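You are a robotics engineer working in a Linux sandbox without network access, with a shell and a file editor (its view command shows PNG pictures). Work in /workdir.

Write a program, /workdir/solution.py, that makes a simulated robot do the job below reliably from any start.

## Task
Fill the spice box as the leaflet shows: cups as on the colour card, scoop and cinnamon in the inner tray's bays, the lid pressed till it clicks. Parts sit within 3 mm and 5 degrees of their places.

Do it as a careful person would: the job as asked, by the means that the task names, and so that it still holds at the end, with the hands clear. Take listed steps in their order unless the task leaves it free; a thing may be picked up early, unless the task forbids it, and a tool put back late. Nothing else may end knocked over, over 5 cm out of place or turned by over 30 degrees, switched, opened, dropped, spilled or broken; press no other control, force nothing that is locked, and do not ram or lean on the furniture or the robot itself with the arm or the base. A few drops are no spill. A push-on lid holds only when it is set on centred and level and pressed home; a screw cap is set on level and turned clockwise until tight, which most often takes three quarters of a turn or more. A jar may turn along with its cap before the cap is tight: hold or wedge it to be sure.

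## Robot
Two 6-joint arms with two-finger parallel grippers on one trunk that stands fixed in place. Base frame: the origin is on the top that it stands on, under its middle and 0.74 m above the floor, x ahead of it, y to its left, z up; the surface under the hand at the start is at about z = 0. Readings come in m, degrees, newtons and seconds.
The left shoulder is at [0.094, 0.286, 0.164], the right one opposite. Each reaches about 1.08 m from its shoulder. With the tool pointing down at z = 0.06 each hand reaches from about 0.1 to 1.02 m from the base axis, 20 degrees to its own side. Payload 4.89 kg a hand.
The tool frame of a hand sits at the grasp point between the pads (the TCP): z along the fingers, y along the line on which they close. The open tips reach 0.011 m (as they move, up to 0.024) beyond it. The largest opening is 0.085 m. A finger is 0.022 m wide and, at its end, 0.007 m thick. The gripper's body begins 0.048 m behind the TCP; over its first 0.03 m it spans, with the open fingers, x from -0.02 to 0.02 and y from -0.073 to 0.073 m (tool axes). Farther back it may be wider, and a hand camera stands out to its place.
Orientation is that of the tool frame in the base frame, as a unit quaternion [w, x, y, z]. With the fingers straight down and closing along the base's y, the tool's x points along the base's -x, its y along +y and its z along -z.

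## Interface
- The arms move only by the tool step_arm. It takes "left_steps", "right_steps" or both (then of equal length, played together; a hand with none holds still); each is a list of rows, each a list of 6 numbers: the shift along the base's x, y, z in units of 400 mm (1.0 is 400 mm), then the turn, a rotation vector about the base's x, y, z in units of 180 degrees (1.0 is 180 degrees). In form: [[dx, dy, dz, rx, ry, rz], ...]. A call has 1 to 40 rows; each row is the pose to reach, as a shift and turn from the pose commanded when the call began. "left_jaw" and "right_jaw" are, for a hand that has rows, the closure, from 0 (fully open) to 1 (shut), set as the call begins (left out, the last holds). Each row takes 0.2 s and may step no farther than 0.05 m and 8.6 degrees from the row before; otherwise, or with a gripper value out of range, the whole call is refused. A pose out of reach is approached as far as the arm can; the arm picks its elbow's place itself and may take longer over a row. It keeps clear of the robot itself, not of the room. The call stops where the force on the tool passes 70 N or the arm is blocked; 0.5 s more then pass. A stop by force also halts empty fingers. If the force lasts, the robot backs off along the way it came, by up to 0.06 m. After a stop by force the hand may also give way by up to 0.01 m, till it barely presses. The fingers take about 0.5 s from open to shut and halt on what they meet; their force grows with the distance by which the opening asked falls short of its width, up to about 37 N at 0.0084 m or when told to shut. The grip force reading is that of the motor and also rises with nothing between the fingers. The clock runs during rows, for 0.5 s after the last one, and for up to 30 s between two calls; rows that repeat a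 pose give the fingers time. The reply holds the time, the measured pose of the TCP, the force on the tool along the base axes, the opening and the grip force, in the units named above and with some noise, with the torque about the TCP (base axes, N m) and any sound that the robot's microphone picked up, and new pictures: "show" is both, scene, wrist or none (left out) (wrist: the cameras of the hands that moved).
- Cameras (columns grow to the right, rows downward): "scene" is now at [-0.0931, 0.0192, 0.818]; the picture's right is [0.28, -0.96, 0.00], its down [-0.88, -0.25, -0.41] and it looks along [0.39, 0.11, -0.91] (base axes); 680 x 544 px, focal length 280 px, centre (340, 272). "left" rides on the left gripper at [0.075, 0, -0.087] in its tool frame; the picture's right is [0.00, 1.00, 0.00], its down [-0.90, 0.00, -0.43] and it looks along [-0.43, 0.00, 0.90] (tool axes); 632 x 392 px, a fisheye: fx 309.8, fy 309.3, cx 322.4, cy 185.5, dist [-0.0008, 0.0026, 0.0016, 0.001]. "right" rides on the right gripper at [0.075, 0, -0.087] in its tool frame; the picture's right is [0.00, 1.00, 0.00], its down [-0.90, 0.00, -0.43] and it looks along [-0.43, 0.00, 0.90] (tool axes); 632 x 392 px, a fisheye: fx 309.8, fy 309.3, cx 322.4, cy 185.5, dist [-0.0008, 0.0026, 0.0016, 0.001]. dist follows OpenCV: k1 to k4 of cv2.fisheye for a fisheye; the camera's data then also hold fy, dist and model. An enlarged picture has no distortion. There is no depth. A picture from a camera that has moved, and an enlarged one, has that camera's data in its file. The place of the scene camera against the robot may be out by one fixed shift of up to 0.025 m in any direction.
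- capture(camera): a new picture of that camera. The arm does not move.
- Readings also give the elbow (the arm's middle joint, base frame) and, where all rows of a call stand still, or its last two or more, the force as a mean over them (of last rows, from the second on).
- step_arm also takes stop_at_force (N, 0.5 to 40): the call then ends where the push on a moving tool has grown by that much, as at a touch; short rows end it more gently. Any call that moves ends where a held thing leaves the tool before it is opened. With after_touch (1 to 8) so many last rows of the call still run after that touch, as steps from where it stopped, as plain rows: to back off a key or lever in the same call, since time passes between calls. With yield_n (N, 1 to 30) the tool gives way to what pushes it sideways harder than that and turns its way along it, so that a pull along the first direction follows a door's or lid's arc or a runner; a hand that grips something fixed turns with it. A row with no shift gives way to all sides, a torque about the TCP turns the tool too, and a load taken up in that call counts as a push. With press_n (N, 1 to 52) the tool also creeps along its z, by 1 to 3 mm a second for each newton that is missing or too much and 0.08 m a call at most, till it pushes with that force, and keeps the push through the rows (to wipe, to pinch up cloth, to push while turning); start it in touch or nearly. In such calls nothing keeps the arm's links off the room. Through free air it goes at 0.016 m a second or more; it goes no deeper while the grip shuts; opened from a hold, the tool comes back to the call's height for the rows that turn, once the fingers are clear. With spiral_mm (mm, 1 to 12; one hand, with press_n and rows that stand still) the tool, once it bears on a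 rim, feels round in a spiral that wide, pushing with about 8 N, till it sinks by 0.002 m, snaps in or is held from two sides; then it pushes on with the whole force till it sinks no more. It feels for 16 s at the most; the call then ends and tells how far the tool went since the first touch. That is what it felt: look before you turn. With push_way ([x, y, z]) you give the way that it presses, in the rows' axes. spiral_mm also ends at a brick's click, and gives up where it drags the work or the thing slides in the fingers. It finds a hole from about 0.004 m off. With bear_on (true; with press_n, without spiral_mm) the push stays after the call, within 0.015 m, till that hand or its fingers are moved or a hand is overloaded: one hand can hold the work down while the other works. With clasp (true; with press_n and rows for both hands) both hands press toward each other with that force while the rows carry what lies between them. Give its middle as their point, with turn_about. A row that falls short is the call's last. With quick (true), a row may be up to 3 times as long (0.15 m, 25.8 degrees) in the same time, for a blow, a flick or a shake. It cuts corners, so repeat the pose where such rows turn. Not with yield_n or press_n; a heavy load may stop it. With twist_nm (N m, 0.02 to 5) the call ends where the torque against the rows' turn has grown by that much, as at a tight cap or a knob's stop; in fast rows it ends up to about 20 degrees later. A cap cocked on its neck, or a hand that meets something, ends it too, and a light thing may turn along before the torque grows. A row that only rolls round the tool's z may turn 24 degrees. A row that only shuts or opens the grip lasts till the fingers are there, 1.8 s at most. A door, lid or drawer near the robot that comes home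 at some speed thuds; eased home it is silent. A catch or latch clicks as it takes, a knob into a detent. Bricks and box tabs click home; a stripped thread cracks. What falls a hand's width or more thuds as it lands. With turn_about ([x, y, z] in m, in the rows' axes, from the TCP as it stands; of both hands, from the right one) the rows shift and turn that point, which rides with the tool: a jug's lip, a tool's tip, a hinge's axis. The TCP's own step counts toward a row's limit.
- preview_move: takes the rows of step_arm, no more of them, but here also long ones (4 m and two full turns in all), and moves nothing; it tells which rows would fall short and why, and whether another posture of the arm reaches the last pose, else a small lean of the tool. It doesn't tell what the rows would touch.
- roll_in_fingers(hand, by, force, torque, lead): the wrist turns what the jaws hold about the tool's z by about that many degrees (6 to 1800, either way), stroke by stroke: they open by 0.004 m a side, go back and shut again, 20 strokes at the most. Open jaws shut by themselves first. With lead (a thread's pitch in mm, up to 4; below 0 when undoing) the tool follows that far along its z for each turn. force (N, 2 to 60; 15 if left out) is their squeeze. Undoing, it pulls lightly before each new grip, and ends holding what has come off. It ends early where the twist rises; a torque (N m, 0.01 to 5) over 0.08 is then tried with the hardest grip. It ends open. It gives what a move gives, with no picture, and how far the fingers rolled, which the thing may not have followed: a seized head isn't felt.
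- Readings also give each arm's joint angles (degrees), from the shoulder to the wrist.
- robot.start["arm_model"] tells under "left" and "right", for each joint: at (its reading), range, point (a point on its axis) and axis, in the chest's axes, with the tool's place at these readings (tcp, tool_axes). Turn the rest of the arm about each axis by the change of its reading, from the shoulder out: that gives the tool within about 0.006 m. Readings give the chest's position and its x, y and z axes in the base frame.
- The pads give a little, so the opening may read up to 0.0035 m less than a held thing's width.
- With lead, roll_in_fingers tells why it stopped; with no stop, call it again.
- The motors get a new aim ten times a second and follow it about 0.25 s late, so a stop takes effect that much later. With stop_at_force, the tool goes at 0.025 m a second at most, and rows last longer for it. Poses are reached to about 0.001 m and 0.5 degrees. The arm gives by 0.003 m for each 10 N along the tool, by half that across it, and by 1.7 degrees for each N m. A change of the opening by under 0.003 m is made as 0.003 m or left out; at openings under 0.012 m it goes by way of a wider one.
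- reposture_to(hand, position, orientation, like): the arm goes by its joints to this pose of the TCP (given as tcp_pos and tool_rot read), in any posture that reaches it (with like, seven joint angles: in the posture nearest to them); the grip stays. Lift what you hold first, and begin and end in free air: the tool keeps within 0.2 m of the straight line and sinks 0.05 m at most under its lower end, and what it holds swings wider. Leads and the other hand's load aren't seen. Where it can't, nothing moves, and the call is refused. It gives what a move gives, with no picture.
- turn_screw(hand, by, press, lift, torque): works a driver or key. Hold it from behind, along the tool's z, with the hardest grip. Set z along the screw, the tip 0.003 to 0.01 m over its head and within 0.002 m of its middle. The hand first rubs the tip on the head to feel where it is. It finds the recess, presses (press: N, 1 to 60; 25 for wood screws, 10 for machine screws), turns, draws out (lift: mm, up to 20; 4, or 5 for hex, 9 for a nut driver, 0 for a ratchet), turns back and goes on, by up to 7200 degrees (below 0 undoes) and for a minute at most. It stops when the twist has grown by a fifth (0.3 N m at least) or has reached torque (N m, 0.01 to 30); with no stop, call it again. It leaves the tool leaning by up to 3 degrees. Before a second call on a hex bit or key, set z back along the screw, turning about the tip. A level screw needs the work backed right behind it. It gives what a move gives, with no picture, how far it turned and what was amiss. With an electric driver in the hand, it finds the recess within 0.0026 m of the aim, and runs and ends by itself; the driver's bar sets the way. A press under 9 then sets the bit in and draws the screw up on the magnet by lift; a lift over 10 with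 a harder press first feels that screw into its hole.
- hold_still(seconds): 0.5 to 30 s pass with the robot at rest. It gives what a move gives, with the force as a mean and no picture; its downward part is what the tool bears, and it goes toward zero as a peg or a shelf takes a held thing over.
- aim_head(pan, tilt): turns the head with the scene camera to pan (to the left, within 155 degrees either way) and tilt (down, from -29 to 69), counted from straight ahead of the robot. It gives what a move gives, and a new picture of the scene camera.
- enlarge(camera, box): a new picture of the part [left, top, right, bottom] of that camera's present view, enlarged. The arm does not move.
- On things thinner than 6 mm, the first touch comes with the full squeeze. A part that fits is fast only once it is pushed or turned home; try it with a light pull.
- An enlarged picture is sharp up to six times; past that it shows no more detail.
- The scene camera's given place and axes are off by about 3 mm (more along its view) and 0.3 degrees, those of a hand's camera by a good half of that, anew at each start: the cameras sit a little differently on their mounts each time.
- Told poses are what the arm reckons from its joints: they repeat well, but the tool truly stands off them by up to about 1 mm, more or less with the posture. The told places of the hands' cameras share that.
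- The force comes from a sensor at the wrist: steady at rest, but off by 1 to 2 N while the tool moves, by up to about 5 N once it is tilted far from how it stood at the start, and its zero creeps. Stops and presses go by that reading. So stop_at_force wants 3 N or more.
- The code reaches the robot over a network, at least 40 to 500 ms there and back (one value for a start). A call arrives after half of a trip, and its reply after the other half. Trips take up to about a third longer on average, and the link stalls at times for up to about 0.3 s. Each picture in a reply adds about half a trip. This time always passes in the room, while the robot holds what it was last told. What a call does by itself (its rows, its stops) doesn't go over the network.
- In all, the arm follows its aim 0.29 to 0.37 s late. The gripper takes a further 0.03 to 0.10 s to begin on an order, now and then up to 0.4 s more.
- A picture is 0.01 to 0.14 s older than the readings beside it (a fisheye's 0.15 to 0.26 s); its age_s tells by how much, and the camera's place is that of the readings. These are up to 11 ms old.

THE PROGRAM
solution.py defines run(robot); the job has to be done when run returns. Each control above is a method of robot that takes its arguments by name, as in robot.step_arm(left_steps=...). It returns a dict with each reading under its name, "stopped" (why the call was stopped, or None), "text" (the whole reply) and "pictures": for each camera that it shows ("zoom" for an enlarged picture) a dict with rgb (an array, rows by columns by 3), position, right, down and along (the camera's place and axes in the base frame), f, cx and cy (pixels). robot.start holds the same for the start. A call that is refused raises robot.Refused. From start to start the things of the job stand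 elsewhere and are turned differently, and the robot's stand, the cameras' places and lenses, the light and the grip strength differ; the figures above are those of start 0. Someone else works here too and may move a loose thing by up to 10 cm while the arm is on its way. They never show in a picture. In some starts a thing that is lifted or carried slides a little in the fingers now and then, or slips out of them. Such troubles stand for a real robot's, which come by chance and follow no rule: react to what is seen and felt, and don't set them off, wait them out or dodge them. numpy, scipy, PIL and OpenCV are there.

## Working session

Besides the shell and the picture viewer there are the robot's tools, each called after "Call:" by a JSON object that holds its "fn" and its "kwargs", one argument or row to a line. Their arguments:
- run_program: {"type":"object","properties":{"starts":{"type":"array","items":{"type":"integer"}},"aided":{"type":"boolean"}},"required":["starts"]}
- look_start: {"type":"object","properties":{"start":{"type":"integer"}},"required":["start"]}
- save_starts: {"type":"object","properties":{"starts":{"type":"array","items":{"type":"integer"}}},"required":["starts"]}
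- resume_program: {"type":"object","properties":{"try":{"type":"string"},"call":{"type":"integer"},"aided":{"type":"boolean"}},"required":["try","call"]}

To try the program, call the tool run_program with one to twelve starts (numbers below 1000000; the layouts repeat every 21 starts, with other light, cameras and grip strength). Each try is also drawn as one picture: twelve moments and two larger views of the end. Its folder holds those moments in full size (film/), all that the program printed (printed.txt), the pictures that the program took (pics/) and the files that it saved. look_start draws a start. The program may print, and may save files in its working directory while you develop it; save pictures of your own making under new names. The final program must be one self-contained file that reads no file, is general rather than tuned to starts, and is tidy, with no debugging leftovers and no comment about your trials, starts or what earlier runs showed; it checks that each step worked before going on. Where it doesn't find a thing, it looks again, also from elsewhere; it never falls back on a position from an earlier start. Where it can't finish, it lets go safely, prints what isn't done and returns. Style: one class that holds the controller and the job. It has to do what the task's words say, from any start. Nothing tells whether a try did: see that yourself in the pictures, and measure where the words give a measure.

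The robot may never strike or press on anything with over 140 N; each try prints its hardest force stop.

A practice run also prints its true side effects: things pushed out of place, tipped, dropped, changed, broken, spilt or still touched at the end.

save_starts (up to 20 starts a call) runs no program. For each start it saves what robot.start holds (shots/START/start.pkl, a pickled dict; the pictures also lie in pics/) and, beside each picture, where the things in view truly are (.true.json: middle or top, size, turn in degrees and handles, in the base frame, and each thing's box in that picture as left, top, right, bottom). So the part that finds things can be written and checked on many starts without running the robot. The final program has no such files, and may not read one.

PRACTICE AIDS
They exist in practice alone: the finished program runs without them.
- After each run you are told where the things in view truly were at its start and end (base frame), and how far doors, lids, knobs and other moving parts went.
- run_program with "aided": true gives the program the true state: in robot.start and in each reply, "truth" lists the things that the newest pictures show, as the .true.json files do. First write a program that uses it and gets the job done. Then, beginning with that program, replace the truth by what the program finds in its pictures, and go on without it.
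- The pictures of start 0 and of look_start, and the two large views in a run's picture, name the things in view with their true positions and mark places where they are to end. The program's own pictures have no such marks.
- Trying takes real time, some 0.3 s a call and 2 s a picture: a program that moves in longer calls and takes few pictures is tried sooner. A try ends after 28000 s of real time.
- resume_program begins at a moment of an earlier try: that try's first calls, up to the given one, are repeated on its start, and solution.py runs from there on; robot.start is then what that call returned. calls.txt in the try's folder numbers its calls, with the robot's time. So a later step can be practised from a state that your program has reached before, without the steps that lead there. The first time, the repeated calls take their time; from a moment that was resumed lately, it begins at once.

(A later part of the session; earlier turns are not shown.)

```bash
cd /workdir; sed -n 740,1120p dev/sol.py
```

```text
                  for other in (CUPS if name in CUPS else (name, "table"))}
        return misses[name] <= min(2.5, *misses.values())

    def candidates(self, view, name, floor):
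        """Likely poses of a thing at the height floor: where the picture's edges run along its outline."""
        edges = self.shape(name)["edges"][:, 1]
        grid = self.plane(view["position"], 0.85 * view["position"][2], floor + np.median(edges[:, 2]), CELL / 2)
        tints = cv2.GaussianBlur(self.sample(view, grid), (0, 0), 1) @ TINT / TINT_SCATTER
        rows, columns = np.gradient(tints, axis=(0, 1))
        *grain, strength = (cv2.GaussianBlur(image.sum(-1), (0, 0), 1)[::2, ::2]
                            for image in (rows ** 2 - columns ** 2, 2 * rows * columns, rows ** 2 + columns ** 2))
        grid = grid[::2, ::2]
        seen = self.visible(view, grid).astype(np.float32)
        grain *= seen / (strength + 0.01)
        size = int(np.hypot(*edges[:, :2].T).max() / CELL) + 4
        best, yaws = np.full(seen.shape, -1.0), np.zeros(seen.shape)
        for yaw in range(0, SYMMETRY.get(name, 1), 6):
            cells = edges[:, :2] @ self.axes([0, 0, 0, yaw, 0, 0])[:2, :2].T / CELL
            blobs = np.exp(-(np.arange(-size, size + 1) - cells[..., None]) ** 2 / 1.5)
            doubled = self.heading(2 * (yaw + self.bearing(edges[:, 3:].T)))
            stencil = np.float32([(blobs[:, 0].T * share) @ blobs[:, 1] for share in doubled.T])
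            weight = np.hypot(*stencil)
            across, along, shown = (cv2.filter2D(image, -1, kernel, borderType=cv2.BORDER_CONSTANT)
                                    for image, kernel in zip((*grain, seen), (*stencil, weight)))
            score = (across + along) / np.maximum(shown, 0.7 * weight.sum())
            yaws[score > best] = yaw
            best = np.maximum(best, score)
        peaks = zip(*np.nonzero((best == ndimage.maximum_filter(best, 21)) & (best > 0.3)))
        strongest = sorted(peaks, key=lambda peak: -best[peak])[:15]
        return [np.array([*grid[peak][:2], floor, yaws[peak], 0, 0]) for peak in strongest]

    def find(self, view, name):
        """Searches a picture for a thing, and notes its place once an enlarged picture bears it out."""
        for guess in self.candidates(view, name, 0):
            guess = self.measure(view, name, self.grounded(name, guess), 0.4, 0.8)
            if guess is not None and self.colour_fits(view, name, guess):
                close = self.closer(view, name, guess)
                pose = self.measure(close, name, guess, 0.6, 0.8)
                if pose is not None and self.colour_fits(close, name, pose):
                    self.places[name] = pose
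                    return

    def find_fallen(self, views, name):
        """Searches pictures from several sides for a thing that may lie at any height or tilt, and notes its place."""
        tilts = [(0, 0), *(22 * self.heading(np.arange(0, 360, 180 if name in LONG else 45)))]
        for view in views if len(views) > 1 else ():
            fits = [self.settle(views, name, np.r_[guess[:4], tilt], 0.6) for floor in np.arange(0.002, 0.08, 0.014)
                    for guess in self.candidates(view, name, floor)[:3] for tilt in tilts]
            for pose, agreement in sorted(fits, key=lambda result: -result[1]):
                if agreement >= 0.5 and self.colour_fits(view, name, pose):
                    self.places[name] = pose
                    if not self.askew(name):
                        self.places[name] = self.grounded(name, pose)
                    return

    def measure(self, view, name, guess, needed=0.5, shown=0.3):
        """The pose of a thing that stands near the guess, or None if it is not there.

        The needed share of its outline has to agree, of which at least the share shown counts as visible.
        """
        pose, agreement = self.fit(view, name, guess, shown)
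        return np.r_[pose[:2], guess[2], pose[3], guess[4:]] if agreement >= needed else None

    def outline(self, view, name, pose):
        """The thing's edge points as the camera sees them, their normals, and its upward axis."""
        edges, turn = self.shape(name)["edges"], self.axes(pose)
        rays = edges[..., :3] - (view["position"] - pose[:3]) @ turn
        outermost = edges[np.arange(len(edges)), ((rays[..., :2] * edges[..., 3:]).sum(-1) / rays[..., 2]).argmin(1)]
        return outermost[:, :3] @ turn.T + pose[:3], outermost[:, 3:] @ turn[:, :2].T, turn[:, 2]

    def trace(self, view, name, pose, reach):
        """Finds the edge in the picture near each visible point of the outline.

        Gives the points, the planes through camera and edge, the points' distances from them and the edges' strength.
        """
        points, normals, up = self.outline(view, name, pose)
        steps = np.arange(-reach - 0.002, reach + 0.0021, 0.0002)
        along = np.cross(normals, up)
        probes = points[:, None] + steps[:, None] * normals[:, None]
        profile = np.mean([self.sample(view, probes + aside * along[:, None]) for aside in (-0.001, 0, 0.001)], 0)
        fall = -5 * ndimage.gaussian_filter1d(profile @ self.shape(name)["mix"], 2.5, order=1)
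        fall *= ((fall > np.roll(fall, 1, 1)) & (fall >= np.roll(fall, -1, 1)) & (fall > 0)
                 & (np.abs(steps) <= reach) & self.visible(view, probes))
        found = np.arange(len(points)), (fall * np.exp(-(steps / reach) ** 2)).argmax(1)
        planes = np.cross(probes[found] - view["position"], along)
        planes /= np.linalg.norm(planes, axis=1, keepdims=True)
        misses = (planes * (points - view["position"])).sum(1)
        seen = self.visible(view, points)
        return points[seen], planes[seen], misses[seen], fall[found][seen]

    @staticmethod
    def solve(slopes, misses, strength, drift, slack, reach):
        """A robust least squares step; slack tells how far each unknown is likely to drift from its guess."""
        step = np.zeros(len(slack))
        for _ in range(5):
            weights = np.clip(strength / 0.2, 0, 1) / (1 + ((misses + slopes @ step) / (0.7 * reach)) ** 2) ** 2 * 1e6
            step = -np.linalg.solve((slopes.T * weights) @ slopes + np.diag(slack ** -2.0),
                                    (slopes.T * weights) @ misses + drift / slack ** 2)
        return step

    def fit(self, view, name, guess, shown=0.3):
        """The best pose near the guess and its agreement; long things are also tried farther along."""
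        starts = [guess + shift * self.axes(guess)[:, 0] @ np.eye(3, 6) for shift in (0, -0.008, 0.008)]
        return max((self.settle([view], name, start, shown) for start in starts[:3 if name in LONG else 1]),
                   key=lambda result: result[1])

    def settle(self, views, name, guess, shown):
        """Draws the thing's outline onto its edges.  Its height and tilt are free only with several views.

        Gives the pose and the share of the outline that agrees; for long things, of their ends or their sides.
        """
        height, tilt = (0.02, 15) if len(views) > 1 else (views[0]["height_slack"], 0.01 + 0.1 * self.tilt(guess))
        pose, slack = guess.copy(), np.array([0.01, 0.01, height, 10, tilt, 0.01 if name in LONG else tilt])
        for reach in (0.014, 0.009) * (len(views) > 1) + (0.007, 0.004, 0.002, 0.0015):
            traces = [self.trace(view, name, pose, reach) for view in views]
            points, planes, misses, strength = (np.concatenate(parts) for parts in zip(*traces))
            hinges = np.radians([[0, 0, 1], [*self.heading(pose[3] + 90), 0], self.axes(pose)[:, 0]])
            slopes = np.c_[planes, np.cross(points - pose[:3], planes) @ hinges.T]
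            step = self.solve(slopes, misses, strength, pose - guess, slack, reach)
            pose += step
        tolerance = 0.0006 + 0.6 * np.linalg.norm(pose[:3] - views[0]["position"]) / views[0]["f"]
        agrees = (np.abs(misses + slopes @ step) < tolerance) & (strength > 0.04)
        shares = self.heading(self.bearing(planes.T) - pose[3]) ** 2
        whole = len(views) * (self.shape(name)["edges"][:, 0, 3:] ** 2).sum(0)
        agreeing, counted = agrees @ shares, np.maximum(shares.sum(0), shown * whole)
        return pose, (agreeing / counted).min() if name in LONG else agreeing.sum() / counted.sum()

    # ------------------------------------------------------------------ moving

    def pose(self, hand):
        w, *vector = self.reply[hand + "_tool_rot"]
        turn = Rotation.from_matrix(Rotation.from_quat([*vector, w]).as_matrix() @ DOWN)
        return self.unwound(hand, np.r_[self.reply[hand + "_tcp_pos"], turn.as_euler("ZYX", degrees=True)])

    def opening(self):
        return self.reply[self.hand + "_gripper_width"]

    def wrist(self, hand, pose):
        """Where the wrist stands, seen from above and from the arm's base."""
        return self.backed(pose, WRIST)[:2] - self.base[hand]

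    def arm_bearing(self, hand, pose):
        wrist = self.wrist(hand, pose)
        aside = np.degrees(np.arcsin(min(1, WRIST_ASIDE / np.hypot(*wrist))))
        return self.bearing(wrist) + (aside if hand == "left" else -aside)

    def unwound(self, hand, pose):
        """The same pose, with the yaw counted as the last joint has to turn for it."""
        bearing = self.arm_bearing(hand, pose)
        return np.r_[pose[:3], bearing + self.wrap(pose[3] - bearing), pose[4:]]

    def wall_gap(self, hand, pose):
        """How far the forearm, at its elbow or at its other end, keeps from the wall on the right."""
        out, up = self.heading(self.arm_bearing(hand, pose)), self.axes(pose)[:, 2]
        wrist = np.array([self.wrist(hand, pose) @ out, self.backed(pose, WRIST)[2] - SHOULDER_HEIGHT])
        end = wrist - WRIST_AHEAD * self.heading(self.bearing([up[:2] @ out, up[2]]) - 90)
        span = np.hypot(*end)
        bend = np.arccos(np.clip((UPPER_ARM ** 2 + span ** 2 - FOREARM ** 2) / (2 * UPPER_ARM * span), -1, 1))
        elbow = UPPER_ARM * np.cos(np.radians(self.bearing(end)) + bend)
        return self.base[hand][1] + min(elbow * out[1], end[0] * out[1]) - ARM_RADIUS - SIDE_WALL

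    def in_reach(self, hand, pose):
        """Whether the pose suits the joints and keeps clear of the side wall, the head's mast and the other hand."""
        high, parked = self.raised(pose, CRUISE), PARKED[OTHER[hand]]
        wrist = self.backed(high, WRIST)
        return (WRIST_NEAREST < np.hypot(*self.wrist(hand, pose)) < WRIST_FARTHEST
                and abs(self.wrap(pose[3] - self.arm_bearing(hand, pose))) < 160
                and self.apart(wrist, MAST) > 0.15
                and min(self.apart(wrist, parked), self.apart(pose, parked)) > 0.25
                and self.wall_gap(hand, high) > 0.018)

    def arch(self, hand, start, end, height=CRUISE):
        """Stations up from start, across and down to end; a wide swing goes round the front of the base."""
        start, top = (self.unwound(hand, self.raised(pose, height)) for pose in (start, end))
        first, last = (self.bearing(self.wrist(hand, pose)) for pose in (start, top))
        middle = (start + top) / 2
        middle[:2] += 0.3 * self.heading((first + last) / 2) - self.wrist(hand, middle)
        return [start, middle, top, end] if abs(last - first) > 110 else [start, top, end]

    def route(self, hand, stations, pace, turn=8.0):
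        """Evenly paced poses through the stations that keep the wrist away from the arm's base."""
        stations, poses = [self.unwound(hand, station) for station in stations], []
        for start, end in zip(stations, stations[1:]):
            line = np.linspace(start, end, 31)
            wrists = np.array([self.wrist(hand, pose) for pose in line])
            radii = np.hypot(*wrists.T)
            least = np.minimum(0.28, np.min([radii[i] + 0.4 * np.hypot(*(wrists - wrists[i]).T) for i in (0, -1)], 0))
            line[:, :2] += wrists * np.maximum(0, least / radii - 1)[:, None]
            turns = Rotation.from_euler("ZYX", line[:, 3:], degrees=True)
            efforts = np.maximum(np.linalg.norm(np.diff(line[:, :3], axis=0), axis=1) / pace,
                                 np.degrees((turns[1:] * turns[:-1].inv()).magnitude()) / turn)
            effort = np.r_[0, np.cumsum(efforts + 1e-9)]
            marks = np.linspace(0, effort[-1], int(effort[-1] + 1.99))[1:]
            poses += list(np.transpose([np.interp(marks, effort, column) for column in line.T]))
        return poses

    def rows(self, hand, poses):
        now = self.pose(hand)
        turns = [Rotation.from_matrix(self.axes(pose) @ self.axes(now).T).as_rotvec() for pose in poses]
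        return [[*(pose[:3] - now[:3]) / 0.4, *turn / np.pi] for pose, turn in zip(poses, turns)]

    def can_visit(self, hand, *ends):
        """Whether the arm can go to these poses in turn, with a little height to spare."""
        stations = [self.pose(hand)]
        for end in ends:
            stations += self.arch(hand, stations[-1], end - 0.006 * UP)
        poses = self.route(hand, stations, 0.12, 35) + stations[-1:]
        if min(self.wall_gap(hand, pose) for pose in poses) < 0.008:
            return False
        try:
            preview = self.robot.preview_move(**{hand + "_steps": self.rows(hand, poses)})
        except self.robot.Refused:
            return False
        return "every row is in reach" in preview["text"]

    def step(self, hand, rows, opening=None, **options):
        """Plays the rows; tells whether nothing stopped them."""
        if opening is not None:
            options[hand + "_jaw"] = float(np.clip(1 - opening / OPEN, 0, 1))
        try:
            self.reply = self.robot.step_arm(**{hand + "_steps": rows}, **options)
        except self.robot.Refused:
            return False
        self.clicked |= "snap" in str(self.reply.get("heard"))
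        return not self.reply["stopped"]

    def move(self, hand, stations, pace=0.04, **options):
        """Goes through the stations; tells whether the hand got to the last one."""
        poses = self.route(hand, [self.pose(hand), *stations], pace)
        if not poses and "opening" in options:
            poses = stations[-1:]
        for first in range(0, len(poses), 38):
            part = poses[max(first - 1, 0):first + 38]
            if not self.step(hand, self.rows(hand, part + part[-1:]), **options):
                return False
            miss = self.pose(hand) - part[-1]
            if np.linalg.norm(miss[:3]) > 0.005 or np.abs(self.wrap(miss[3:])).max() > 5:
                return False
        return True

    def travel(self, hand, end, height=CRUISE, **options):
        """Goes to end in an arch; a hand that the robot's own body halts on the way turns back."""
        stations = self.arch(hand, self.pose(hand), end, height)
        arrived = self.move(hand, stations, **options)
        if not arrived and not self.reply["stopped"]:
            self.move(hand, self.arch(hand, self.pose(hand), stations[0], height), **options)
        return arrived

    def park(self, hand):
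        """Takes an arm out of the way, if need be by way of the open table; tells whether it got there."""
        for end in (PARKED[hand], np.array([0.4, self.base[hand][1] / 2, 0.3, 0, 0, 0]), PARKED[hand]):
            self.move(hand, self.arch(hand, self.pose(hand), end))
            if np.linalg.norm((self.pose(hand) - PARKED[hand])[:3]) < 0.05:
                return True
        return False

    def rise(self, hand, height=CRUISE):
        """Draws the hand back along its fingers; where the robot's own body halts that, it steps ahead."""
        self.move(hand, [self.raised(self.pose(hand), height)], 0.02)
        if 0.12 < self.pose(hand)[2] < CRUISE - 0.002:
            self.move(hand, [self.pose(hand) + [0.05, 0, 0.02, 0, 0, 0]], 0.02)

    def lower(self, end):
        """Goes down gently till end or a touch; gives the height that is left."""
        near = end + np.clip(self.pose(self.hand)[2] - end[2], 0, 0.008) * UP
        free = self.move(self.hand, [near], 0.005, stop_at_force=4)
        for _ in range(3):
            drop = end[2] - self.pose(self.hand)[2]
            if free and abs(drop) > 0.0005:
                rows = [list(share * drop / 0.4 * UP) for share in (0.25, 0.5, 0.75, 1, 1)]
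                free = self.step(self.hand, rows, stop_at_force=4)
        return self.pose(self.hand)[2] - end[2]

    def set_opening(self, opening):
        self.step(self.hand, [[0] * 6] * 4, opening)

    def change_to(self, hand):
        if self.hand != hand:
            if not self.park(OTHER[hand]):
                raise RuntimeError(f"the {OTHER[hand]} arm cannot get out of the way")
            self.hand = hand

    # ------------------------------------------------------------------ geometry

    @staticmethod
    def kind(name):
        return "cup" if name in CUPS else name

    @staticmethod
    def tip(opening):
        """How far the fingertips reach beyond the TCP."""
        return np.interp(opening, [0.021, 0.035, 0.047, 0.059, OPEN], [0.0243, 0.0232, 0.0215, 0.0193, 0.011])

    @staticmethod
    def apart(one, other):
        """The distance between two places, seen from above."""
        return np.hypot(one[0] - other[0], one[1] - other[1])

    @staticmethod
    def heading(angle):
        return np.stack([np.cos(np.radians(angle)), np.sin(np.radians(angle))], -1)

    @staticmethod
    def bearing(vector):
        return np.degrees(np.arctan2(vector[1], vector[0]))

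    @staticmethod
    def wrap(angle, period=360):
        return (angle + period / 2) % period - period / 2

    @staticmethod
    def tilt(pose):
        return np.hypot(*pose[4:])

    @staticmethod
    def axes(pose):
        return Rotation.from_euler("ZYX", pose[3:], degrees=True).as_matrix()

    def backed(self, pose, distance):
        return np.r_[pose[:3] + distance * self.axes(pose)[:, 2], pose[3:]]

    def raised(self, pose, height):
        """The pose drawn back along the fingers till it is at least that high."""
        return self.backed(pose, max(0, height - pose[2]) / self.axes(pose)[2, 2])

    def carried(self, pose, start, end):
        """Where the pose gets to if it is fixed to something that goes from start to end."""
        turn = self.axes(end) @ self.axes(start).T
        angles = Rotation.from_matrix(turn @ self.axes(pose)).as_euler("ZYX", degrees=True)
        return np.r_[end[:3] + turn @ (pose[:3] - start[:3]), angles]


def run(robot):
    SpiceBoxFiller(robot).run()
```

```bash
cd /workdir; cat dev/hook.py; cat dev/inject2.py; cat dev/build.sh; ls runs/039_start2016
```

```text
# ---- dev harness (logging only)
import pickle, sys, traceback
_N={'salt':'salt cup','cardamom':'cardamom cup','chilli':'chilli cup','turmeric':'turmeric cup','cumin':'cumin cup','coriander':'coriander cup','mustard':'mustard seed cup','tray':'inner tray','cinnamon':'cinnamon bundle','scoop':'spice scoop','lid':'spice box lid','box':'spice box'}
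_LOG=open('log.txt','w'); _REC=[]
def _f(p): return '['+' '.join(['%.4f'%x for x in p[:3]]+['%.0f'%x for x in p[3:5]])+']'
class _Rob:
    def __init__(s,r,o): s._r=r; s._o=o; s.start=r.start; s.Refused=r.Refused; s.n=0
    def __getattr__(s,k):
        def call(**a):
            s.n+=1
            try: r=getattr(s._r,k)(**a)
            except s.Refused as e: s._o.log('REFUSED',k,str(e)[:200]); raise
            for t in r.get('truth') or []:
                o=s._o.true.get(t['name']); mine=s._o.held==t['name']
                if o and not mine and (np.abs(np.subtract(o['centre'],t['centre'])).max()>.0045 or abs(o['tilt']-t['tilt'])>4): s._o.log('  JUMP',t['name'],o['centre'],o['yaw'],'->',t['centre'],t['yaw'],'tilt',t['tilt'])
                s._o.true[t['name']]=t
                if mine and not s._o.load: s._o.held=None
            if k in('capture','enlarge'): s._o.lasttruth=r.get('truth')
            if k=='preview_move' and 'every row' not in r['text']: s._o.log('  preview',r['text'][:130].replace('\n',' '))
            if k=='step_arm':
                h='left' if 'left_steps' in a else 'right'
                if r['stopped']: s._o.log('  STOP',r['stopped'][:75],r[h+'_tcp_pos'],r[h+'_force'],r[h+'_gripper_width'])
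                if r.get('heard'): s._o.log('  HEARD',r['heard'])
            return r
        return call
class Dev(SpiceBoxFiller):
    def __init__(s,robot):
        s.true={t['name']:t for t in robot.start.get('truth') or []}; s.held=None; s.rec={}; s.data=[]; s.lasttruth=None
        robot.start.setdefault("arm_model",pickle.load(open("/workdir/shots/0/start.pkl","rb"))["arm_model"]) if "arm_model" not in robot.start else 0; super().__init__(_Rob(robot,s))
    def log(s,*a): print('%4d %6.1f'%(s.robot.n,s.reply['time']),*a,file=_LOG,flush=True)
    def rel(s,p):
        h=s.pose(s.hand); return (s.axes([0,0,0,h[3],0,0]).T@(p[:3]-h[:3])*1e3)
    def trel(s,n):
        t=s.tpose(n); return np.r_[s.rel(t),t[4]] if t is not None else np.full(4,np.nan)
    def set_down(s,target,*a):
        l=s.load; n=l['name']; s.rec=dict(name=n,hand=s.hand,w=l['grip']['width'],target=target,yaw=l['hand'][3],seen=s.rel(l['thing']),held=s.trel(n),leave=s.carried(l['hand'],l['thing'],target),box=s.places['box'].copy(),tbox=s.tpose('box'))
        return super().set_down(target,*a)
    def set_opening(s,o):
        n=s.load and s.load['name']
        if n: s.rec.update(down=s.trel(n),at=s.pose(s.hand),F=s.reply[s.hand+'_force'])
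        super().set_opening(o)
        if n: s.rec.update(open=s.trel(n))
    def tpose(s,n):
        t=s.true.get(_N[n]); return None if t is None else np.array([*t['centre'][:2],t['foot_top_z'][0],t['yaw'],t['tilt'],0])
    def err(s,n,p):
        t=s.tpose(n)
        if t is None: return ''
        d=(p-t)[:3]*1e3
        return 'err(%.1f %.1f %.1f%s%s)'%(*d,' %.1fdeg'%s.wrap(p[3]-t[3],SYMMETRY[n]) if n in SYMMETRY else '',' TILT %d'%t[4] if t[4]>1 else '')
    def view_of(s,p):
        v=super().view_of(p); v['id']=len(s.data); fr=sys._getframe(2)
        while fr.f_code.co_name in('look','look_into_box','look_round','<listcomp>','sight'): fr=fr.f_back
        s.data.append(dict({k:x for k,x in v.items() if k not in('log','rgb')},png=cv2.imencode('.png',p['rgb'],[cv2.IMWRITE_PNG_COMPRESSION,1])[1],truth=s.lasttruth,tag=fr.f_code.co_name,hand=s.hand,n=s.robot.n,fits=[],load=s.load and dict(s.load),box=s.places.get('box',np.zeros(0)).copy(),wood=None)); return v
    def fit(s,v,n,g,sl=.3):
        p,q=super().fit(v,n,g,sl); fr=sys._getframe(1); fr=fr.f_back if fr.f_code.co_name=='measure' else fr; fr=fr.f_back if fr.f_code.co_name in('<listcomp>','follow') else fr; who=fr.f_code.co_name
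        d=s.data[v['id']]; d['fits'].append((who,n,np.array(g),sl,p,q)); d['wood']=v['wood']
        if who!='calibrate' and not(who=='find' and v.get('model')=='fisheye') and not(who=='inspect' and q>.7 and np.abs(p-g)[:2].max()<.0004):
            s.log('  fit #%d'%v['id'],who,n,_f(p),'q %.2f'%q,'d(%.1f %.1f %.1f %.1f %.1f %.1f)'%(*(p-g)[:3]*1e3,*(p-g)[3:]),s.err(n,p))
        return p,q
    def roll_over(s,n,h,g,take,leave): s.log('ROLL',_f(take),_f(leave)); super().roll_over(n,h,g,take,leave)
    def calibrate(s,h):
        super().calibrate(h); m=s.mount[s.hand]; s.log('calib',s.hand,(m[:3]*1e3).round(1),np.degrees(m[3:]).round(2),s.err('box',s.places['box']))
    def pick(s,n,grip,take):
        s.log('PICK',n,s.hand,'w',grip['width'],_f(take)); ok=super().pick(n,grip,take); s.held=_N[n] if ok else None; s.log('  picked',ok,'w',s.reply[s.hand+'_gripper_width'],'dz %.1f'%((s.pose(s.hand)[2]-take[2])*1e3)); return ok
    def place(s,leave,spot):
        s.log('  to',_f(leave),'spot' if spot is not None else ''); ok=super().place(leave,spot)
        if not ok: s.log('  PLACE FAILED')
        return ok
    def locate(s,n):
        s.log('LOCATE',n); super().locate(n); t=s.true.get(_N[n]); p=s.places[n]; s.log('  LOCATED',n,_f(p),'roll %.0f'%p[5],'UPTURNED '+s.upturned[n] if n in s.upturned else 'askew' if s.askew(n) else '','true',t and (t['centre'],t['yaw'],t['tilt']))
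    def settle(s,V,n,g,sh):
        r=super().settle(V,n,g,sh)
        if len(V)>1: s.multi.append(r)
        return r
    def find_fallen(s,V,n):
        s.multi=[]; super().find_fallen(V,n); m=sorted(s.multi,key=lambda r:-r[1])
        o=[r for r in m if np.linalg.norm((r[0]-m[0][0])[:3])>.008]
        s.log('  fallen',n,'views #%d'%(len(s.data)-1),len(m),*['q %.2f %s'%(r[1],_f(r[0])) for r in m[:1]+o[:1]],'found' if n in s.places else 'NOT FOUND')
    def set_aside(s): s.log('SET ASIDE'); super().set_aside()
    def let_go(s):
        n=s.load['name']; s.log('  let go',_f(s.pose(s.hand)),'F',s.reply[s.hand+'_force'],'w',s.reply[s.hand+'_gripper_width']); super().let_go()
        r=s.rec; r.setdefault('name',n); r.update(end=s.tpose(n),tbox2=s.tpose('box')); _REC.append(r); s.rec={}
        if 'seen' in r: s.log('  rel seen',r['seen'].round(1),'held',r['held'].round(1),'down',r['down'].round(1),'open',r['open'].round(1),'track',((r['at']-r['leave'])[:3]*1e3).round(1))
    def inspect(s):
        super().inspect(); s.log('  inspect',' '.join('%s(%.1f %.1f%s)'%(n[:4],*(s.places[n]-s.goal(n))[:2]*1e3,' %.1fd'%s.wrap((s.places[n]-s.goal(n))[3],SYMMETRY[n]) if n in SYMMETRY else '') for n in s.contents() if not s.covered(n)))
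    def move(s,h,st,pace=.04,**o):
        ok=super().move(h,st,pace,**o)
        if not ok and not s.reply['stopped']: s.log('  SHORT',_f(st[-1]),_f(s.pose(h)))
        return ok
    def score(s):
        b=s.tpose('box')
        if b is None: return ''
        out=[]
        for n in PARTS:
            t=s.tpose(n)
            if t is None: out.append(n+'?'); continue
            g=b[:2]+(RING_RADIUS*s.heading(CUPS[n]) if CUPS.get(n) is not None else [BAY_OFFSET*(1 if n=='cinnamon' else -1),0] if n in LONG else 0)
            out.append('%.1f'%(np.hypot(*(t[:2]-g))*1e3)+('/%d'%s.wrap(t[3]+90,SYMMETRY[n]) if n in SYMMETRY else '')+('T%d'%t[4] if t[4]>1 else ''))
        return ' '.join(out)
def run(robot):
    d=Dev(robot)
    try: d.run()
    except Exception: traceback.print_exc(file=sys.stdout)
    pickle.dump(d.data,open('data.pkl','wb')); pickle.dump(_REC,open('rec.pkl','wb')); print('END',d.score(),{k[:4]:v for k,v in d.tries.items() if v>2})

# ---- dev: lets the cinnamon and the scoop drop over the box, several times
_Dev=Dev
class Dev(_Dev):
    rng=None; res=()
    def carry(s,leave):
        n=s.load['name']
        if s.rng is None:
            s.rng=np.random.default_rng(int(abs(s.robot.start['left_tcp_pos'][0]*1e4+s.robot.start['right_tcp_pos'][1]*1e7))+1)
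            s.todo=['cinnamon']*2+['scoop']*2; s.res=[]
        if n not in s.todo or sys._getframe(1).f_code.co_name!='place' or np.hypot(*(leave-s.places['box'])[:2])>.1 or s.in_box(n): return super().carry(leave)
        s.todo.remove(n); hand,start=s.hand,s.pose(s.hand); s.tries[n]=0
        height=BOX_HEIGHT+0.016+s.load['hand'][2]-s.load['thing'][2]
        s.move(hand,[start+[0,0,.012,0,0,0]],.006)
        P=s.route(hand,s.arch(hand,s.pose(hand),np.r_[leave[:2],height,leave[3:]],height),.008)
        over=[i for i,p in enumerate(P) if i>2 and np.hypot(*(p-s.places['box'])[:2])<.085]
        k=over[int(s.rng.random()*len(over))]
        if not s.travel(hand,P[k],height): return False
        s.set_opening(s.load['grip']['free']); s.set_opening(s.load['grip']['hold'])
        t=s.true[_N[n]]; d=np.hypot(*(np.array(t['centre'][:2])-s.tpose('box')[:2])); s.log('INJECT',n,_f(P[k]),t['centre'],t['yaw'],'tilt',t['tilt'],t['foot_top_z'],'from box %.3f'%d); s.res.append('%s r%d T%d z%d'%(n[:4],d*1e3,t['tilt'],t['centre'][2]*1e3)); return False
    def score(s): return super().score()+' | '+'; '.join(s.res)
cd /workdir; cat dev/sol.py dev/hook.py "$@" > solution.py; python -c "import ast;ast.parse(open('/workdir/solution.py').read())"
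calls.txt
data.pkl
film
film.png
log.txt
pics
printed.txt
rec.pkl
solution.py
```

```bash
cd /workdir; wc -l runs/039_start2016/log.txt; cut -c1-200 runs/039_start2016/log.txt | grep -v "^ *fit" | head -150
```

```text
308 runs/039_start2016/log.txt
   6    9.6   fit #1 find cinnamon [0.4267 -0.1506 -0.0003 15 0] q 0.67 d(-0.9 -0.5 -0.3 -0.2 0.0 0.0) err(2.7 2.4 -0.3 -0.1deg)
  11   18.4   fit #3 find tray [0.1772 -0.1429 0.0023 11 0] q 0.84 d(1.0 -0.7 2.3 0.0 0.0 0.0) err(2.2 -0.9 2.3 -0.2deg)
  12   18.4   fit #4 find scoop [0.4794 -0.2493 0.0019 158 -0] q 0.96 d(-1.3 -0.5 1.9 0.8 -0.0 0.0) err(0.4 -0.3 1.9 1.5deg)
  17   26.7   fit #6 find box [0.2738 0.1205 0.0005 -0 0] q 0.88 d(-2.5 1.6 0.5 -0.0 0.0 0.0) err(0.8 1.5 0.5)
  18   26.7   fit #7 find lid [0.4745 0.0100 0.0001 -0 0] q 0.70 d(0.5 1.3 0.1 -0.0 0.0 -0.0) err(1.5 0.0 0.1)
  28   46.8   fit #10 find cardamom [0.2933 0.4159 0.0018 0 -0] q 1.00 d(-0.1 -0.3 1.8 0.0 -0.0 0.0) err(-0.7 -3.1 1.8)
  29   46.8   fit #11 find cumin [0.1120 0.2780 0.0001 -0 -0] q 0.98 d(0.2 -0.6 0.1 -0.0 -0.0 0.0) err(1.0 -2.0 0.1)
  30   46.8   fit #12 find coriander [0.2516 0.3088 0.0003 -0 -0] q 0.97 d(0.1 0.0 0.3 -0.0 -0.0 0.0) err(0.6 -1.2 0.3)
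  35   54.2   fit #14 find salt [0.4552 0.3756 0.0025 0 -0] q 0.93 d(0.5 1.1 2.5 -0.0 -0.0 0.0) err(0.2 -3.4 2.5)
  36   54.2   fit #15 find chilli [0.4666 0.1778 0.0009 -0 -0] q 1.00 d(0.3 -0.0 0.9 -0.0 -0.0 0.0) err(0.6 -1.2 0.9)
  37   54.2   fit #16 find mustard [0.4664 0.2766 0.0017 -0 -0] q 1.00 d(0.1 -0.1 1.7 -0.0 -0.0 0.0) err(0.4 -1.4 1.7)
  46   65.1   fit #19 find turmeric [0.4401 0.5109 0.0006 0 -0] q 1.00 d(0.2 0.2 0.6 0.0 -0.0 0.0) err(0.1 -0.1 0.6)
  53   75.8   preview right hand would fall short: row 6, 7 (row 6: joint 6 at its end (1 is at the shoulder); short by 0.004 m and 75.0 degrees; anothe
  54   75.8   preview right hand would fall short: row 6, 7 (row 6: joint 6 at its end (1 is at the shoulder); short by 0.006 m and 95.0 degrees; anothe
  55   75.8   preview right hand would fall short: row 6, 7, 8 (row 6: joint 6 at its end (1 is at the shoulder); short by 0.004 m and 84.0 degrees; ano
  65   89.0 calib right [ 0.7 -0.5 -0.3] [0.01 0.02 0.01] err(0.7 -0.3 0.0)
  67   94.0   preview left hand would fall short: row 8, 9, 10 (row 8: joint 6 at its end (1 is at the shoulder); short by 0.027 m and 77.0 degrees; ano
  68   94.0   preview left hand would fall short: row 7, 8, 9, 10 (row 7: joint 6 at its end (1 is at the shoulder); short by 0.023 m and 68.0 degrees; 
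  69   94.0   preview left hand would fall short: row 9, 10 (row 9: joint 6 at its end (1 is at the shoulder); short by 0.031 m and 89.0 degrees; anothe
  70   94.0   preview left hand would fall short: row 7, 8, 9, 10 (row 7: joint 6 at its end (1 is at the shoulder); short by 0.02 m and 51.0 degrees; a
  71   94.0   preview left hand would fall short: row 9, 10 (row 9: joint 6 at its end (1 is at the shoulder); short by 0.037 m and 109.0 degrees; anoth
  72   94.0   preview left hand would fall short: row 8, 9, 10 (row 8: joint 6 at its end (1 is at the shoulder); short by 0.028 m and 81.0 degrees; ano
  73   94.0   preview left hand would fall short: row 8, 9, 10 (row 8: joint 6 at its end (1 is at the shoulder); short by 0.025 m and 73.0 degrees; ano
  74   94.0   preview left hand would fall short: row 7, 8, 9, 10 (row 7: joint 6 at its end (1 is at the shoulder); short by 0.025 m and 70.0 degrees; 
  75   94.0   preview left hand would fall short: row 9, 10 (row 9: joint 6 at its end (1 is at the shoulder); short by 0.032 m and 93.0 degrees; anothe
  76   94.0   preview left hand would fall short: row 7, 8, 9, 10 (row 7: joint 6 at its end (1 is at the shoulder); short by 0.022 m and 64.0 degrees; 
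  77   94.0   preview left hand would fall short: row 9, 10 (row 9: joint 6 at its end (1 is at the shoulder); short by 0.028 m and 85.0 degrees; anothe
  78   94.0   preview left hand would fall short: row 7, 8, 9, 10 (row 7: joint 6 at its end (1 is at the shoulder); short by 0.021 m and 55.0 degrees; 
  79   94.0   preview left hand would fall short: row 9, 10 (row 9: joint 6 at its end (1 is at the shoulder); short by 0.039 m and 112.0 degrees; anoth
  80   94.0   preview left hand would fall short: row 7, 8, 9, 10 (row 7: joint 6 at its end (1 is at the shoulder); short by 0.018 m and 48.0 degrees; 
  90  110.9 calib left [ 0.6 -0.1 -1.8] [0.   0.01 0.  ] err(1.0 -0.6 0.0)
  92  110.9 PICK salt left w 0.03 [0.4552 0.3756 0.0490 -30 0]
  93  110.9   JUMP salt cup [0.455, 0.379, 0.019] 13.0 -> [0.506, 0.427, 0.019] 10.0 tilt 0
  94  115.6   JUMP salt cup [0.506, 0.427, 0.019] 10.0 -> [0.515, 0.435, 0.019] 10.0 tilt 0
  95  116.8   fit #30 pick salt [0.4550 0.3787 0.0000 0 0] q 0.20 d(-0.1 3.0 0.0 0.0 0.0 -0.0) err(-60.0 -56.3 0.0)
  95  116.8   picked False w 0.0079 dz 25.6
  95  116.8 LOCATE salt
 101  123.3   fit #32 find salt [0.5151 0.4350 0.0007 -0 -0] q 0.92 d(0.2 0.2 0.7 -0.0 -0.0 0.0) err(0.1 -0.0 0.7)
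 101  123.3   LOCATED salt [0.5151 0.4350 0.0000 -0 0] roll 0  true ([0.515, 0.435, 0.019], 10.0, 0)
 106  128.7   inspect 
 108  128.7 PICK salt left w 0.03 [0.5151 0.4350 0.0490 -15 0]
 111  135.0   fit #35 pick salt [0.5143 0.4352 0.0003 -0 -0] q 1.00 d(-0.8 0.3 0.3 0.0 -0.0 0.0) err(-0.7 0.2 0.3)
 116  142.3   fit #36 check_load salt [0.5140 0.4345 0.0005 -0 -0] q 0.68 d(-0.3 -0.7 0.5 -0.0 -0.0 -0.0) err(-1.0 -0.5 0.5)
 116  142.3   picked True w 0.03 dz 0.1
 116  142.3   to [0.2742 0.1185 0.0530 -30 0] 
 120  150.1   fit #37 check_load salt [0.2741 0.1183 0.0901 -16 0] q 0.64 d(-0.3 -0.4 0.3 -0.1 -0.0 -0.0) err(-0.9 -0.7 0.1)
 120  150.1   fit #37 place box [0.2740 0.1182 0.0007 -0 -0] q 1.00 d(-0.3 -0.3 0.7 0.0 -0.0 0.0) err(1.0 -0.8 0.7)
 123  158.0   let go [0.2743 0.1186 0.0549 -30 -0] F [0.3, -0.1, -0.5] w 0.03
 125  162.1   rel seen [  48.4  393.6 -138.9] held [  0.    0.1 -48.9   0. ] down [  0.   -0.7 -49.9   1. ] open [  0.3  -0.5 -51.4   0. ] track [-0.1  0.   1.8]
 130  165.5   fit #39 inspect box [0.2744 0.1183 0.0001 -0 -0] q 1.00 d(0.4 0.1 0.1 -0.0 -0.0 -0.0) err(1.4 -0.7 0.1)
 130  165.5   fit #39 inspect salt [0.2753 0.1174 0.0037 -15 0] q 0.81 d(0.9 -0.9 -0.3 0.0 0.0 0.0) err(1.3 -0.6 -0.3)
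 130  165.5   inspect salt(0.9 -0.9)
 132  165.5 PICK cardamom left w 0.054 [0.2940 0.4159 0.0311 0 5]
 135  171.5   fit #40 pick cardamom [0.2935 0.4182 0.0009 -0 -0] q 0.99 d(0.2 2.4 0.9 -0.0 -0.0 0.0) err(-0.5 -0.8 0.9)
 140  179.2   fit #41 check_load cardamom [0.2932 0.4171 0.0003 -0 -0] q 0.98 d(-0.3 -1.1 0.3 0.0 -0.0 0.0) err(-0.8 -0.9 0.3)
 140  179.2   picked True w 0.0544 dz -0.1
 140  179.2   to [0.3207 0.3600 0.0311 -0 5] spot
 144  184.6   fit #42 check_load cardamom [0.3197 0.3593 0.0903 -0 0] q 0.98 d(0.3 -0.1 0.4 -0.1 -0.0 0.0) err(-0.3 -0.7 0.3)
 147  192.6   let go [0.3208 0.3616 0.0308 -0 5] F [-0.1, 0.3, 0.1] w 0.0544
 149  196.8   rel seen [ -1.1  -1.1 -31. ] held [ -0.8  -0.4 -30.9   0. ] down [ -0.8  -0.6 -30.8   0. ] open [ -0.8  -0.6 -30.8   0. ] track [-0.3  0.4 -0.2]
 154  201.0   inspect salt(0.9 -0.9)
 156  201.0 PICK cardamom left w 0.03 [0.3200 0.3600 0.0490 -60 0]
 159  206.8   fit #45 pick cardamom [0.3200 0.3617 0.0002 -0 -0] q 0.95 d(0.0 1.7 0.2 0.0 -0.0 -0.0) err(0.0 0.7 0.2)
 164  214.0   fit #46 check_load cardamom [0.3202 0.3621 0.0006 -0 -0] q 0.85 d(0.2 0.4 0.6 -0.0 -0.0 -0.0) err(0.2 1.1 0.6)
 164  214.0   picked True w 0.0307 dz -0.1
 164  214.0   to [0.3036 0.0673 0.0530 -60 0] 
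 168  221.0   fit #47 check_load cardamom [0.3034 0.0669 0.0905 -0 0] q 0.79 d(-0.0 -0.1 0.6 0.2 -0.0 -0.0) err(0.4 0.9 0.5)
 168  221.0   fit #47 place box [0.2740 0.1186 0.0005 -0 0] q 0.91 d(-0.1 0.2 0.5 0.0 0.0 -0.0) err(1.0 -0.4 0.5)
 171  228.9   let go [0.3040 0.0678 0.0549 -60 -1] F [0.1, -0.1, 0.0] w 0.0307
 173  233.1   rel seen [  0.   -0.2 -48.9] held [  0.6  -1.2 -48.8   0. ] down [  0.7  -0.4 -48.9   0. ] open [  0.2  -1.3 -50.8   0. ] track [0.5 0.1 2. ]
 178  236.2   fit #49 inspect cardamom [0.3045 0.0662 0.0044 -0 -0] q 0.82 d(0.8 -1.1 0.4 -0.0 -0.0 -0.0) err(1.5 -0.8 0.4)
 178  236.2   inspect salt(0.9 -0.9) card(0.8 -1.1)
 180  236.2 PICK chilli left w 0.03 [0.4666 0.1778 0.0490 -120 0]
 183  242.2   fit #50 pick chilli [0.4672 0.1790 0.0002 -0 0] q 0.98 d(0.6 1.2 0.2 0.0 0.0 -0.0) err(1.2 0.0 0.2)
 186  246.4   STOP stopped in row 5 (left hand): the force on the tool changed by as much as w [0.4668, 0.1787, 0.0491] [0.0, 0.1, 0.6] 0.0089
 189  251.6   fit #51 check_load chilli [0.4674 0.1789 0.0005 -0 0] q 0.79 d(0.3 -0.1 0.5 -0.0 0.0 -0.0) err(1.4 -0.1 0.5)
 189  251.6   picked True w 0.03 dz 0.2
 189  251.6   to [0.2447 0.0673 0.0530 -120 0] 
 193  258.3   fit #52 check_load chilli [0.2447 0.0678 0.0903 -0 0] q 0.75 d(0.0 -0.0 0.6 -0.0 0.0 -0.0) err(1.7 -0.2 0.3)
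 193  258.3   fit #52 place box [0.2743 0.1182 0.0005 -0 0] q 0.93 d(0.1 -0.2 0.5 0.0 0.0 -0.0) err(1.3 -0.8 0.5)
 196  266.1   let go [0.2446 0.0672 0.0550 -120 -0] F [0.2, 0.0, -0.3] w 0.03
 198  270.4   rel seen [ -0.1   0.1 -49.2] held [  0.4  -1.4 -48.9   0. ] down [  0.5  -0.4 -49.    0. ] open [  1.   -1.3 -50.8   0. ] track [0.  0.1 1.8]
 203  274.8   fit #54 inspect chilli [0.2446 0.0665 0.0045 -0 0] q 0.90 d(-0.1 -0.6 0.5 -0.0 0.0 -0.0) err(1.6 -0.5 0.5)
 203  274.8   inspect salt(0.8 -0.9) card(0.9 -1.1) chil(-0.1 -0.6)
 205  274.8 PICK turmeric left w 0.03 [0.4401 0.5109 0.0490 0 0]
 208  281.3   fit #55 pick turmeric [0.4391 0.5108 0.0002 0 0] q 1.00 d(-1.0 -0.1 0.2 0.0 0.0 0.0) err(-0.9 -0.2 0.2)
 213  288.6   fit #56 check_load turmeric [0.4389 0.5096 0.0005 0 -0] q 0.71 d(-0.2 -1.2 0.5 0.0 -0.0 -0.0) err(-0.1 -0.4 0.5)
 213  288.6   picked True w 0.0307 dz 0.1
 213  288.6   to [0.2152 0.1182 0.0530 -0 0] 
 217  296.8   fit #57 check_load turmeric [0.2148 0.1180 0.0904 -1 0] q 0.68 d(-0.1 -0.9 0.4 -0.2 -0.0 0.0) err(-0.2 -2.0 0.4)
 217  296.8   fit #57 place box [0.2735 0.1180 0.0007 -0 0] q 1.00 d(-0.7 -0.2 0.7 -0.0 0.0 0.0) err(0.5 -1.0 0.7)
 222  308.4   let go [0.2142 0.1190 0.0541 -0 -0] F [-0.2, -0.2, -0.1] w 0.0307
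 224  312.6   rel seen [ -0.1  -0.6 -49.1] held [ -0.1   0.7 -49.1   0. ] down [ -0.2  -0.  -49.1   0. ] open [ -0.2  -0.  -50.    0. ] track [-0.3  0.3  1. ]
 229  316.8   fit #59 inspect box [0.2742 0.1182 0.0001 -0 -0] q 1.00 d(0.7 0.2 0.1 0.0 -0.0 -0.0) err(1.2 -0.8 0.1)
 229  316.8   inspect salt(0.7 -0.9) card(0.9 -1.1) chil(-0.1 -0.6) turm(-0.3 -0.1)
 231  316.8 PICK cumin left w 0.054 [0.1129 0.2747 0.0330 -75 25]
 234  322.4   fit #60 pick cumin [0.1114 0.2787 0.0004 -0 -0] q 0.95 d(-0.6 0.6 0.4 0.0 -0.0 -0.0) err(0.4 -1.3 0.4)
 239  330.4   fit #61 check_load cumin [0.1116 0.2791 0.0002 -0 -0] q 0.98 d(0.2 0.4 0.2 -0.0 -0.0 -0.0) err(0.6 -0.9 0.2)
 239  330.4   picked True w 0.0552 dz -0.1
 239  330.4   to [0.1166 0.1591 0.0330 -165 25] spot
 243  337.9   fit #62 check_load cumin [0.1212 0.1591 0.0900 -90 0] q 0.89 d(1.4 -0.5 0.4 0.1 -0.0 -0.0) err(1.2 -0.9 1.0)
 246  345.9   let go [0.1140 0.1591 0.0333 -165 25] F [0.8, -0.6, 0.1] w 0.0552
 248  350.3   rel seen [ -5.7   0.3 -32.9] held [ -4.8  -0.8 -33.5   0. ] down [ -4.4  -0.8 -33.3   0. ] open [ -4.4  -0.9 -33.2   0. ] track [-0.4  0.1  0.4]
 254  357.4   inspect salt(0.7 -0.9) card(1.0 -1.1) chil(-0.1 -0.6) turm(-0.2 -0.1)
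 256  357.4 PICK cumin left w 0.03 [0.1200 0.1600 0.0490 -60 0]
 259  362.7   fit #65 pick cumin [0.1182 0.1611 0.0002 -90 0] q 0.93 d(-1.8 1.1 0.2 -0.0 0.0 0.0) err(0.2 0.1 0.2)
 264  370.0   fit #66 check_load cumin [0.1180 0.1607 0.0005 -90 -0] q 0.81 d(-0.2 -0.5 0.5 -0.0 -0.0 0.0) err(0.0 -0.3 0.5)
 264  370.0   picked True w 0.0304 dz 0.1
 264  370.0   to [0.2447 0.1694 0.0530 -60 0] 
 268  375.8   fit #67 check_load cumin [0.2443 0.1694 0.0901 -90 0] q 0.85 d(0.0 0.2 0.5 -0.2 -0.0 0.0) err(0.3 0.4 1.1)
 268  375.8   fit #67 place box [0.2740 0.1186 0.0006 -0 -0] q 0.98 d(-0.2 0.3 0.6 -0.0 -0.0 0.0) err(1.0 -0.4 0.6)
 272  385.6   let go [0.2447 0.1699 0.0552 -60 0] F [-0.4, -0.2, -0.3] w 0.0304
 274  389.7   rel seen [ -0.1  -0.  -49.1] held [ -0.1  -0.5 -49.7   1. ] down [ -0.4  -0.6 -49.2   1. ] open [  0.1   0.3 -51.1   0. ] track [0.1 0.2 2.1]
 279  392.9   fit #69 inspect cumin [0.2458 0.1693 0.0044 -90 0] q 0.86 d(1.1 -0.3 0.4 0.0 0.0 -0.0) err(0.8 -0.7 0.4)
 279  392.9   inspect salt(0.7 -0.8) card(1.0 -1.0) chil(-0.1 -0.5) turm(-0.1 -0.1) cumi(1.1 -0.3)
 280  392.9   preview left hand would fall short: row 3, 4 (row 3: the arm would meet the robot's body; short by 0.005 m and 0.0 degrees; no clear postu
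 281  392.9   preview left hand would fall short: row 3, 4 (row 3: the arm would meet the robot's body; short by 0.007 m and 0.0 degrees; no clear postu
 283  392.9 PICK coriander left w 0.054 [0.2528 0.3081 0.0318 -30 10]
 286  398.8   fit #70 pick coriander [0.2513 0.3098 0.0007 -0 -0] q 0.98 d(-0.3 1.0 0.7 0.0 -0.0 -0.0) err(0.3 -0.2 0.7)
 293  410.3   fit #71 check_load coriander [0.2507 0.3092 0.0002 0 -0] q 0.95 d(-0.6 -0.6 0.2 0.0 -0.0 -0.0) err(-0.3 0.2 0.2)
 293  410.3   picked True w 0.0548 dz -0.7
 293  410.3   to [0.3207 0.2988 0.0318 -60 10] spot
 297  416.1   fit #72 check_load coriander [0.3206 0.2998 0.0905 -30 -0] q 0.93 d(0.3 -0.0 0.2 -0.0 -0.0 0.0) err(0.6 -0.2 0.5)
 300  424.1   let go [0.3212 0.2987 0.0313 -60 10] F [0.4, -0.2, 0.4] w 0.0548
 302  428.2   rel seen [ -2.2  -0.5 -31.1] held [ -2.6  -0.9 -31.4   0. ] down [ -2.2  -1.3 -31.3   0. ] open [ -2.2  -1.3 -31.3   0. ] track [-0.4  0.3  0.2]
 307  432.1   inspect salt(0.7 -0.8) card(1.0 -1.0) chil(-0.1 -0.6) turm(-0.1 -0.2) cumi(1.1 -0.2)
 309  432.1 PICK coriander left w 0.03 [0.3200 0.3000 0.0490 -105 0]
 312  437.6   fit #75 pick coriander [0.3205 0.3007 0.0002 -30 0] q 1.00 d(0.5 0.7 0.2 -0.0 0.0 -0.0) err(1.5 0.7 0.2)
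 314  439.9   STOP stopped in row 5 (left hand): the force on the tool changed by as much as w [0.3203, 0.3011, 0.0488] [0.2, -0.4, 0.8] 0.0076
 317  444.9   fit #76 check_load coriander [0.3207 0.3004 0.0003 -30 -0] q 0.70 d(0.2 -0.3 0.3 0.0 -0.0 -0.0) err(1.7 0.4 0.3)
 317  444.9   picked True w 0.03 dz -0.1
 317  444.9   to [0.3036 0.1693 0.0530 -120 0] 
 321  450.8   fit #77 check_load coriander [0.3044 0.1691 0.0902 -45 -0] q 0.67 d(0.2 -0.3 0.2 -0.0 0.0 -0.0) err(1.4 0.1 0.2)
 321  450.8   fit #77 place box [0.2745 0.1184 0.0003 -0 -0] q 0.97 d(0.3 0.1 0.3 0.0 -0.0 0.0) err(1.5 -0.6 0.3)
 324  458.4   let go [0.3036 0.1699 0.0548 -120 0] F [-0.1, -0.1, 0.2] w 0.03
 326  462.5   rel seen [  0.2   0.4 -48.9] held [  1.1  -0.4 -48.9   0. ] down [  1.6  -0.9 -48.8   0. ] open [  1.6  -0.9 -50.9   0. ] track [-0.4  0.1  1.9]
 331  466.9   fit #79 inspect coriander [0.3034 0.1687 0.0042 -46 0] q 0.93 d(-0.4 -1.0 0.2 0.0 0.0 0.0) err(1.4 -0.3 0.2)
 331  466.9   inspect salt(0.7 -0.8) card(1.0 -1.1) chil(-0.1 -0.6) turm(-0.2 -0.2) cumi(1.1 -0.3) cori(-0.4 -1.0)
 333  466.9 PICK mustard left w 0.03 [0.4664 0.2766 0.0490 -15 0]
 336  472.4   fit #80 pick mustard [0.4655 0.2780 0.0001 -0 -0] q 1.00 d(-1.0 1.4 0.1 0.0 -0.0 0.0) err(-0.5 0.0 0.1)
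 341  479.7   fit #81 check_load mustard [0.4656 0.2777 0.0005 -0 -0] q 0.74 d(0.1 -0.4 0.5 0.0 -0.0 -0.0) err(-0.4 -0.3 0.5)
 341  479.7   picked True w 0.0304 dz -0.1
 341  479.7   to [0.3333 0.1186 0.0530 0 0] 
 345  486.1   fit #82 check_load mustard [0.3334 0.1179 0.0900 15 -0] q 0.61 d(-0.1 -0.7 0.5 0.2 -0.0 -0.0) err(-0.6 -1.1 1.0)
 345  486.1   fit #82 place box [0.2740 0.1182 0.0004 -0 -0] q 0.87 d(-0.3 -0.5 0.4 0.0 -0.0 -0.0) err(1.0 -0.8 0.4)
 348  493.7   let go [0.3334 0.1184 0.0550 0 1] F [-0.1, -0.3, -0.3] w 0.0304
 350  497.9   rel seen [ 131.1  160.  -138.4] held [  0.5  -0.2 -49.4   0. ] down [ -0.4   0.6 -49.    1. ] open [ -0.4   0.6 -51.    0. ] track [ 0.2 -0.3  2.1]
 355  502.1   fit #84 inspect mustard [0.3340 0.1182 0.0044 15 -0] q 0.87 d(0.7 -0.1 0.4 -0.0 -0.0 -0.0) err(1.0 -0.8 0.4)
 355  502.1   inspect salt(0.7 -0.8) card(0.9 -1.1) chil(-0.1 -0.7) turm(-0.2 -0.2) cumi(1.0 -0.3) cori(-0.5 -1.0) must(0.7 -0.1)
 357  502.1 PICK tray left w 0.021 [0.1772 -0.1429 0.0353 -135 0]
```

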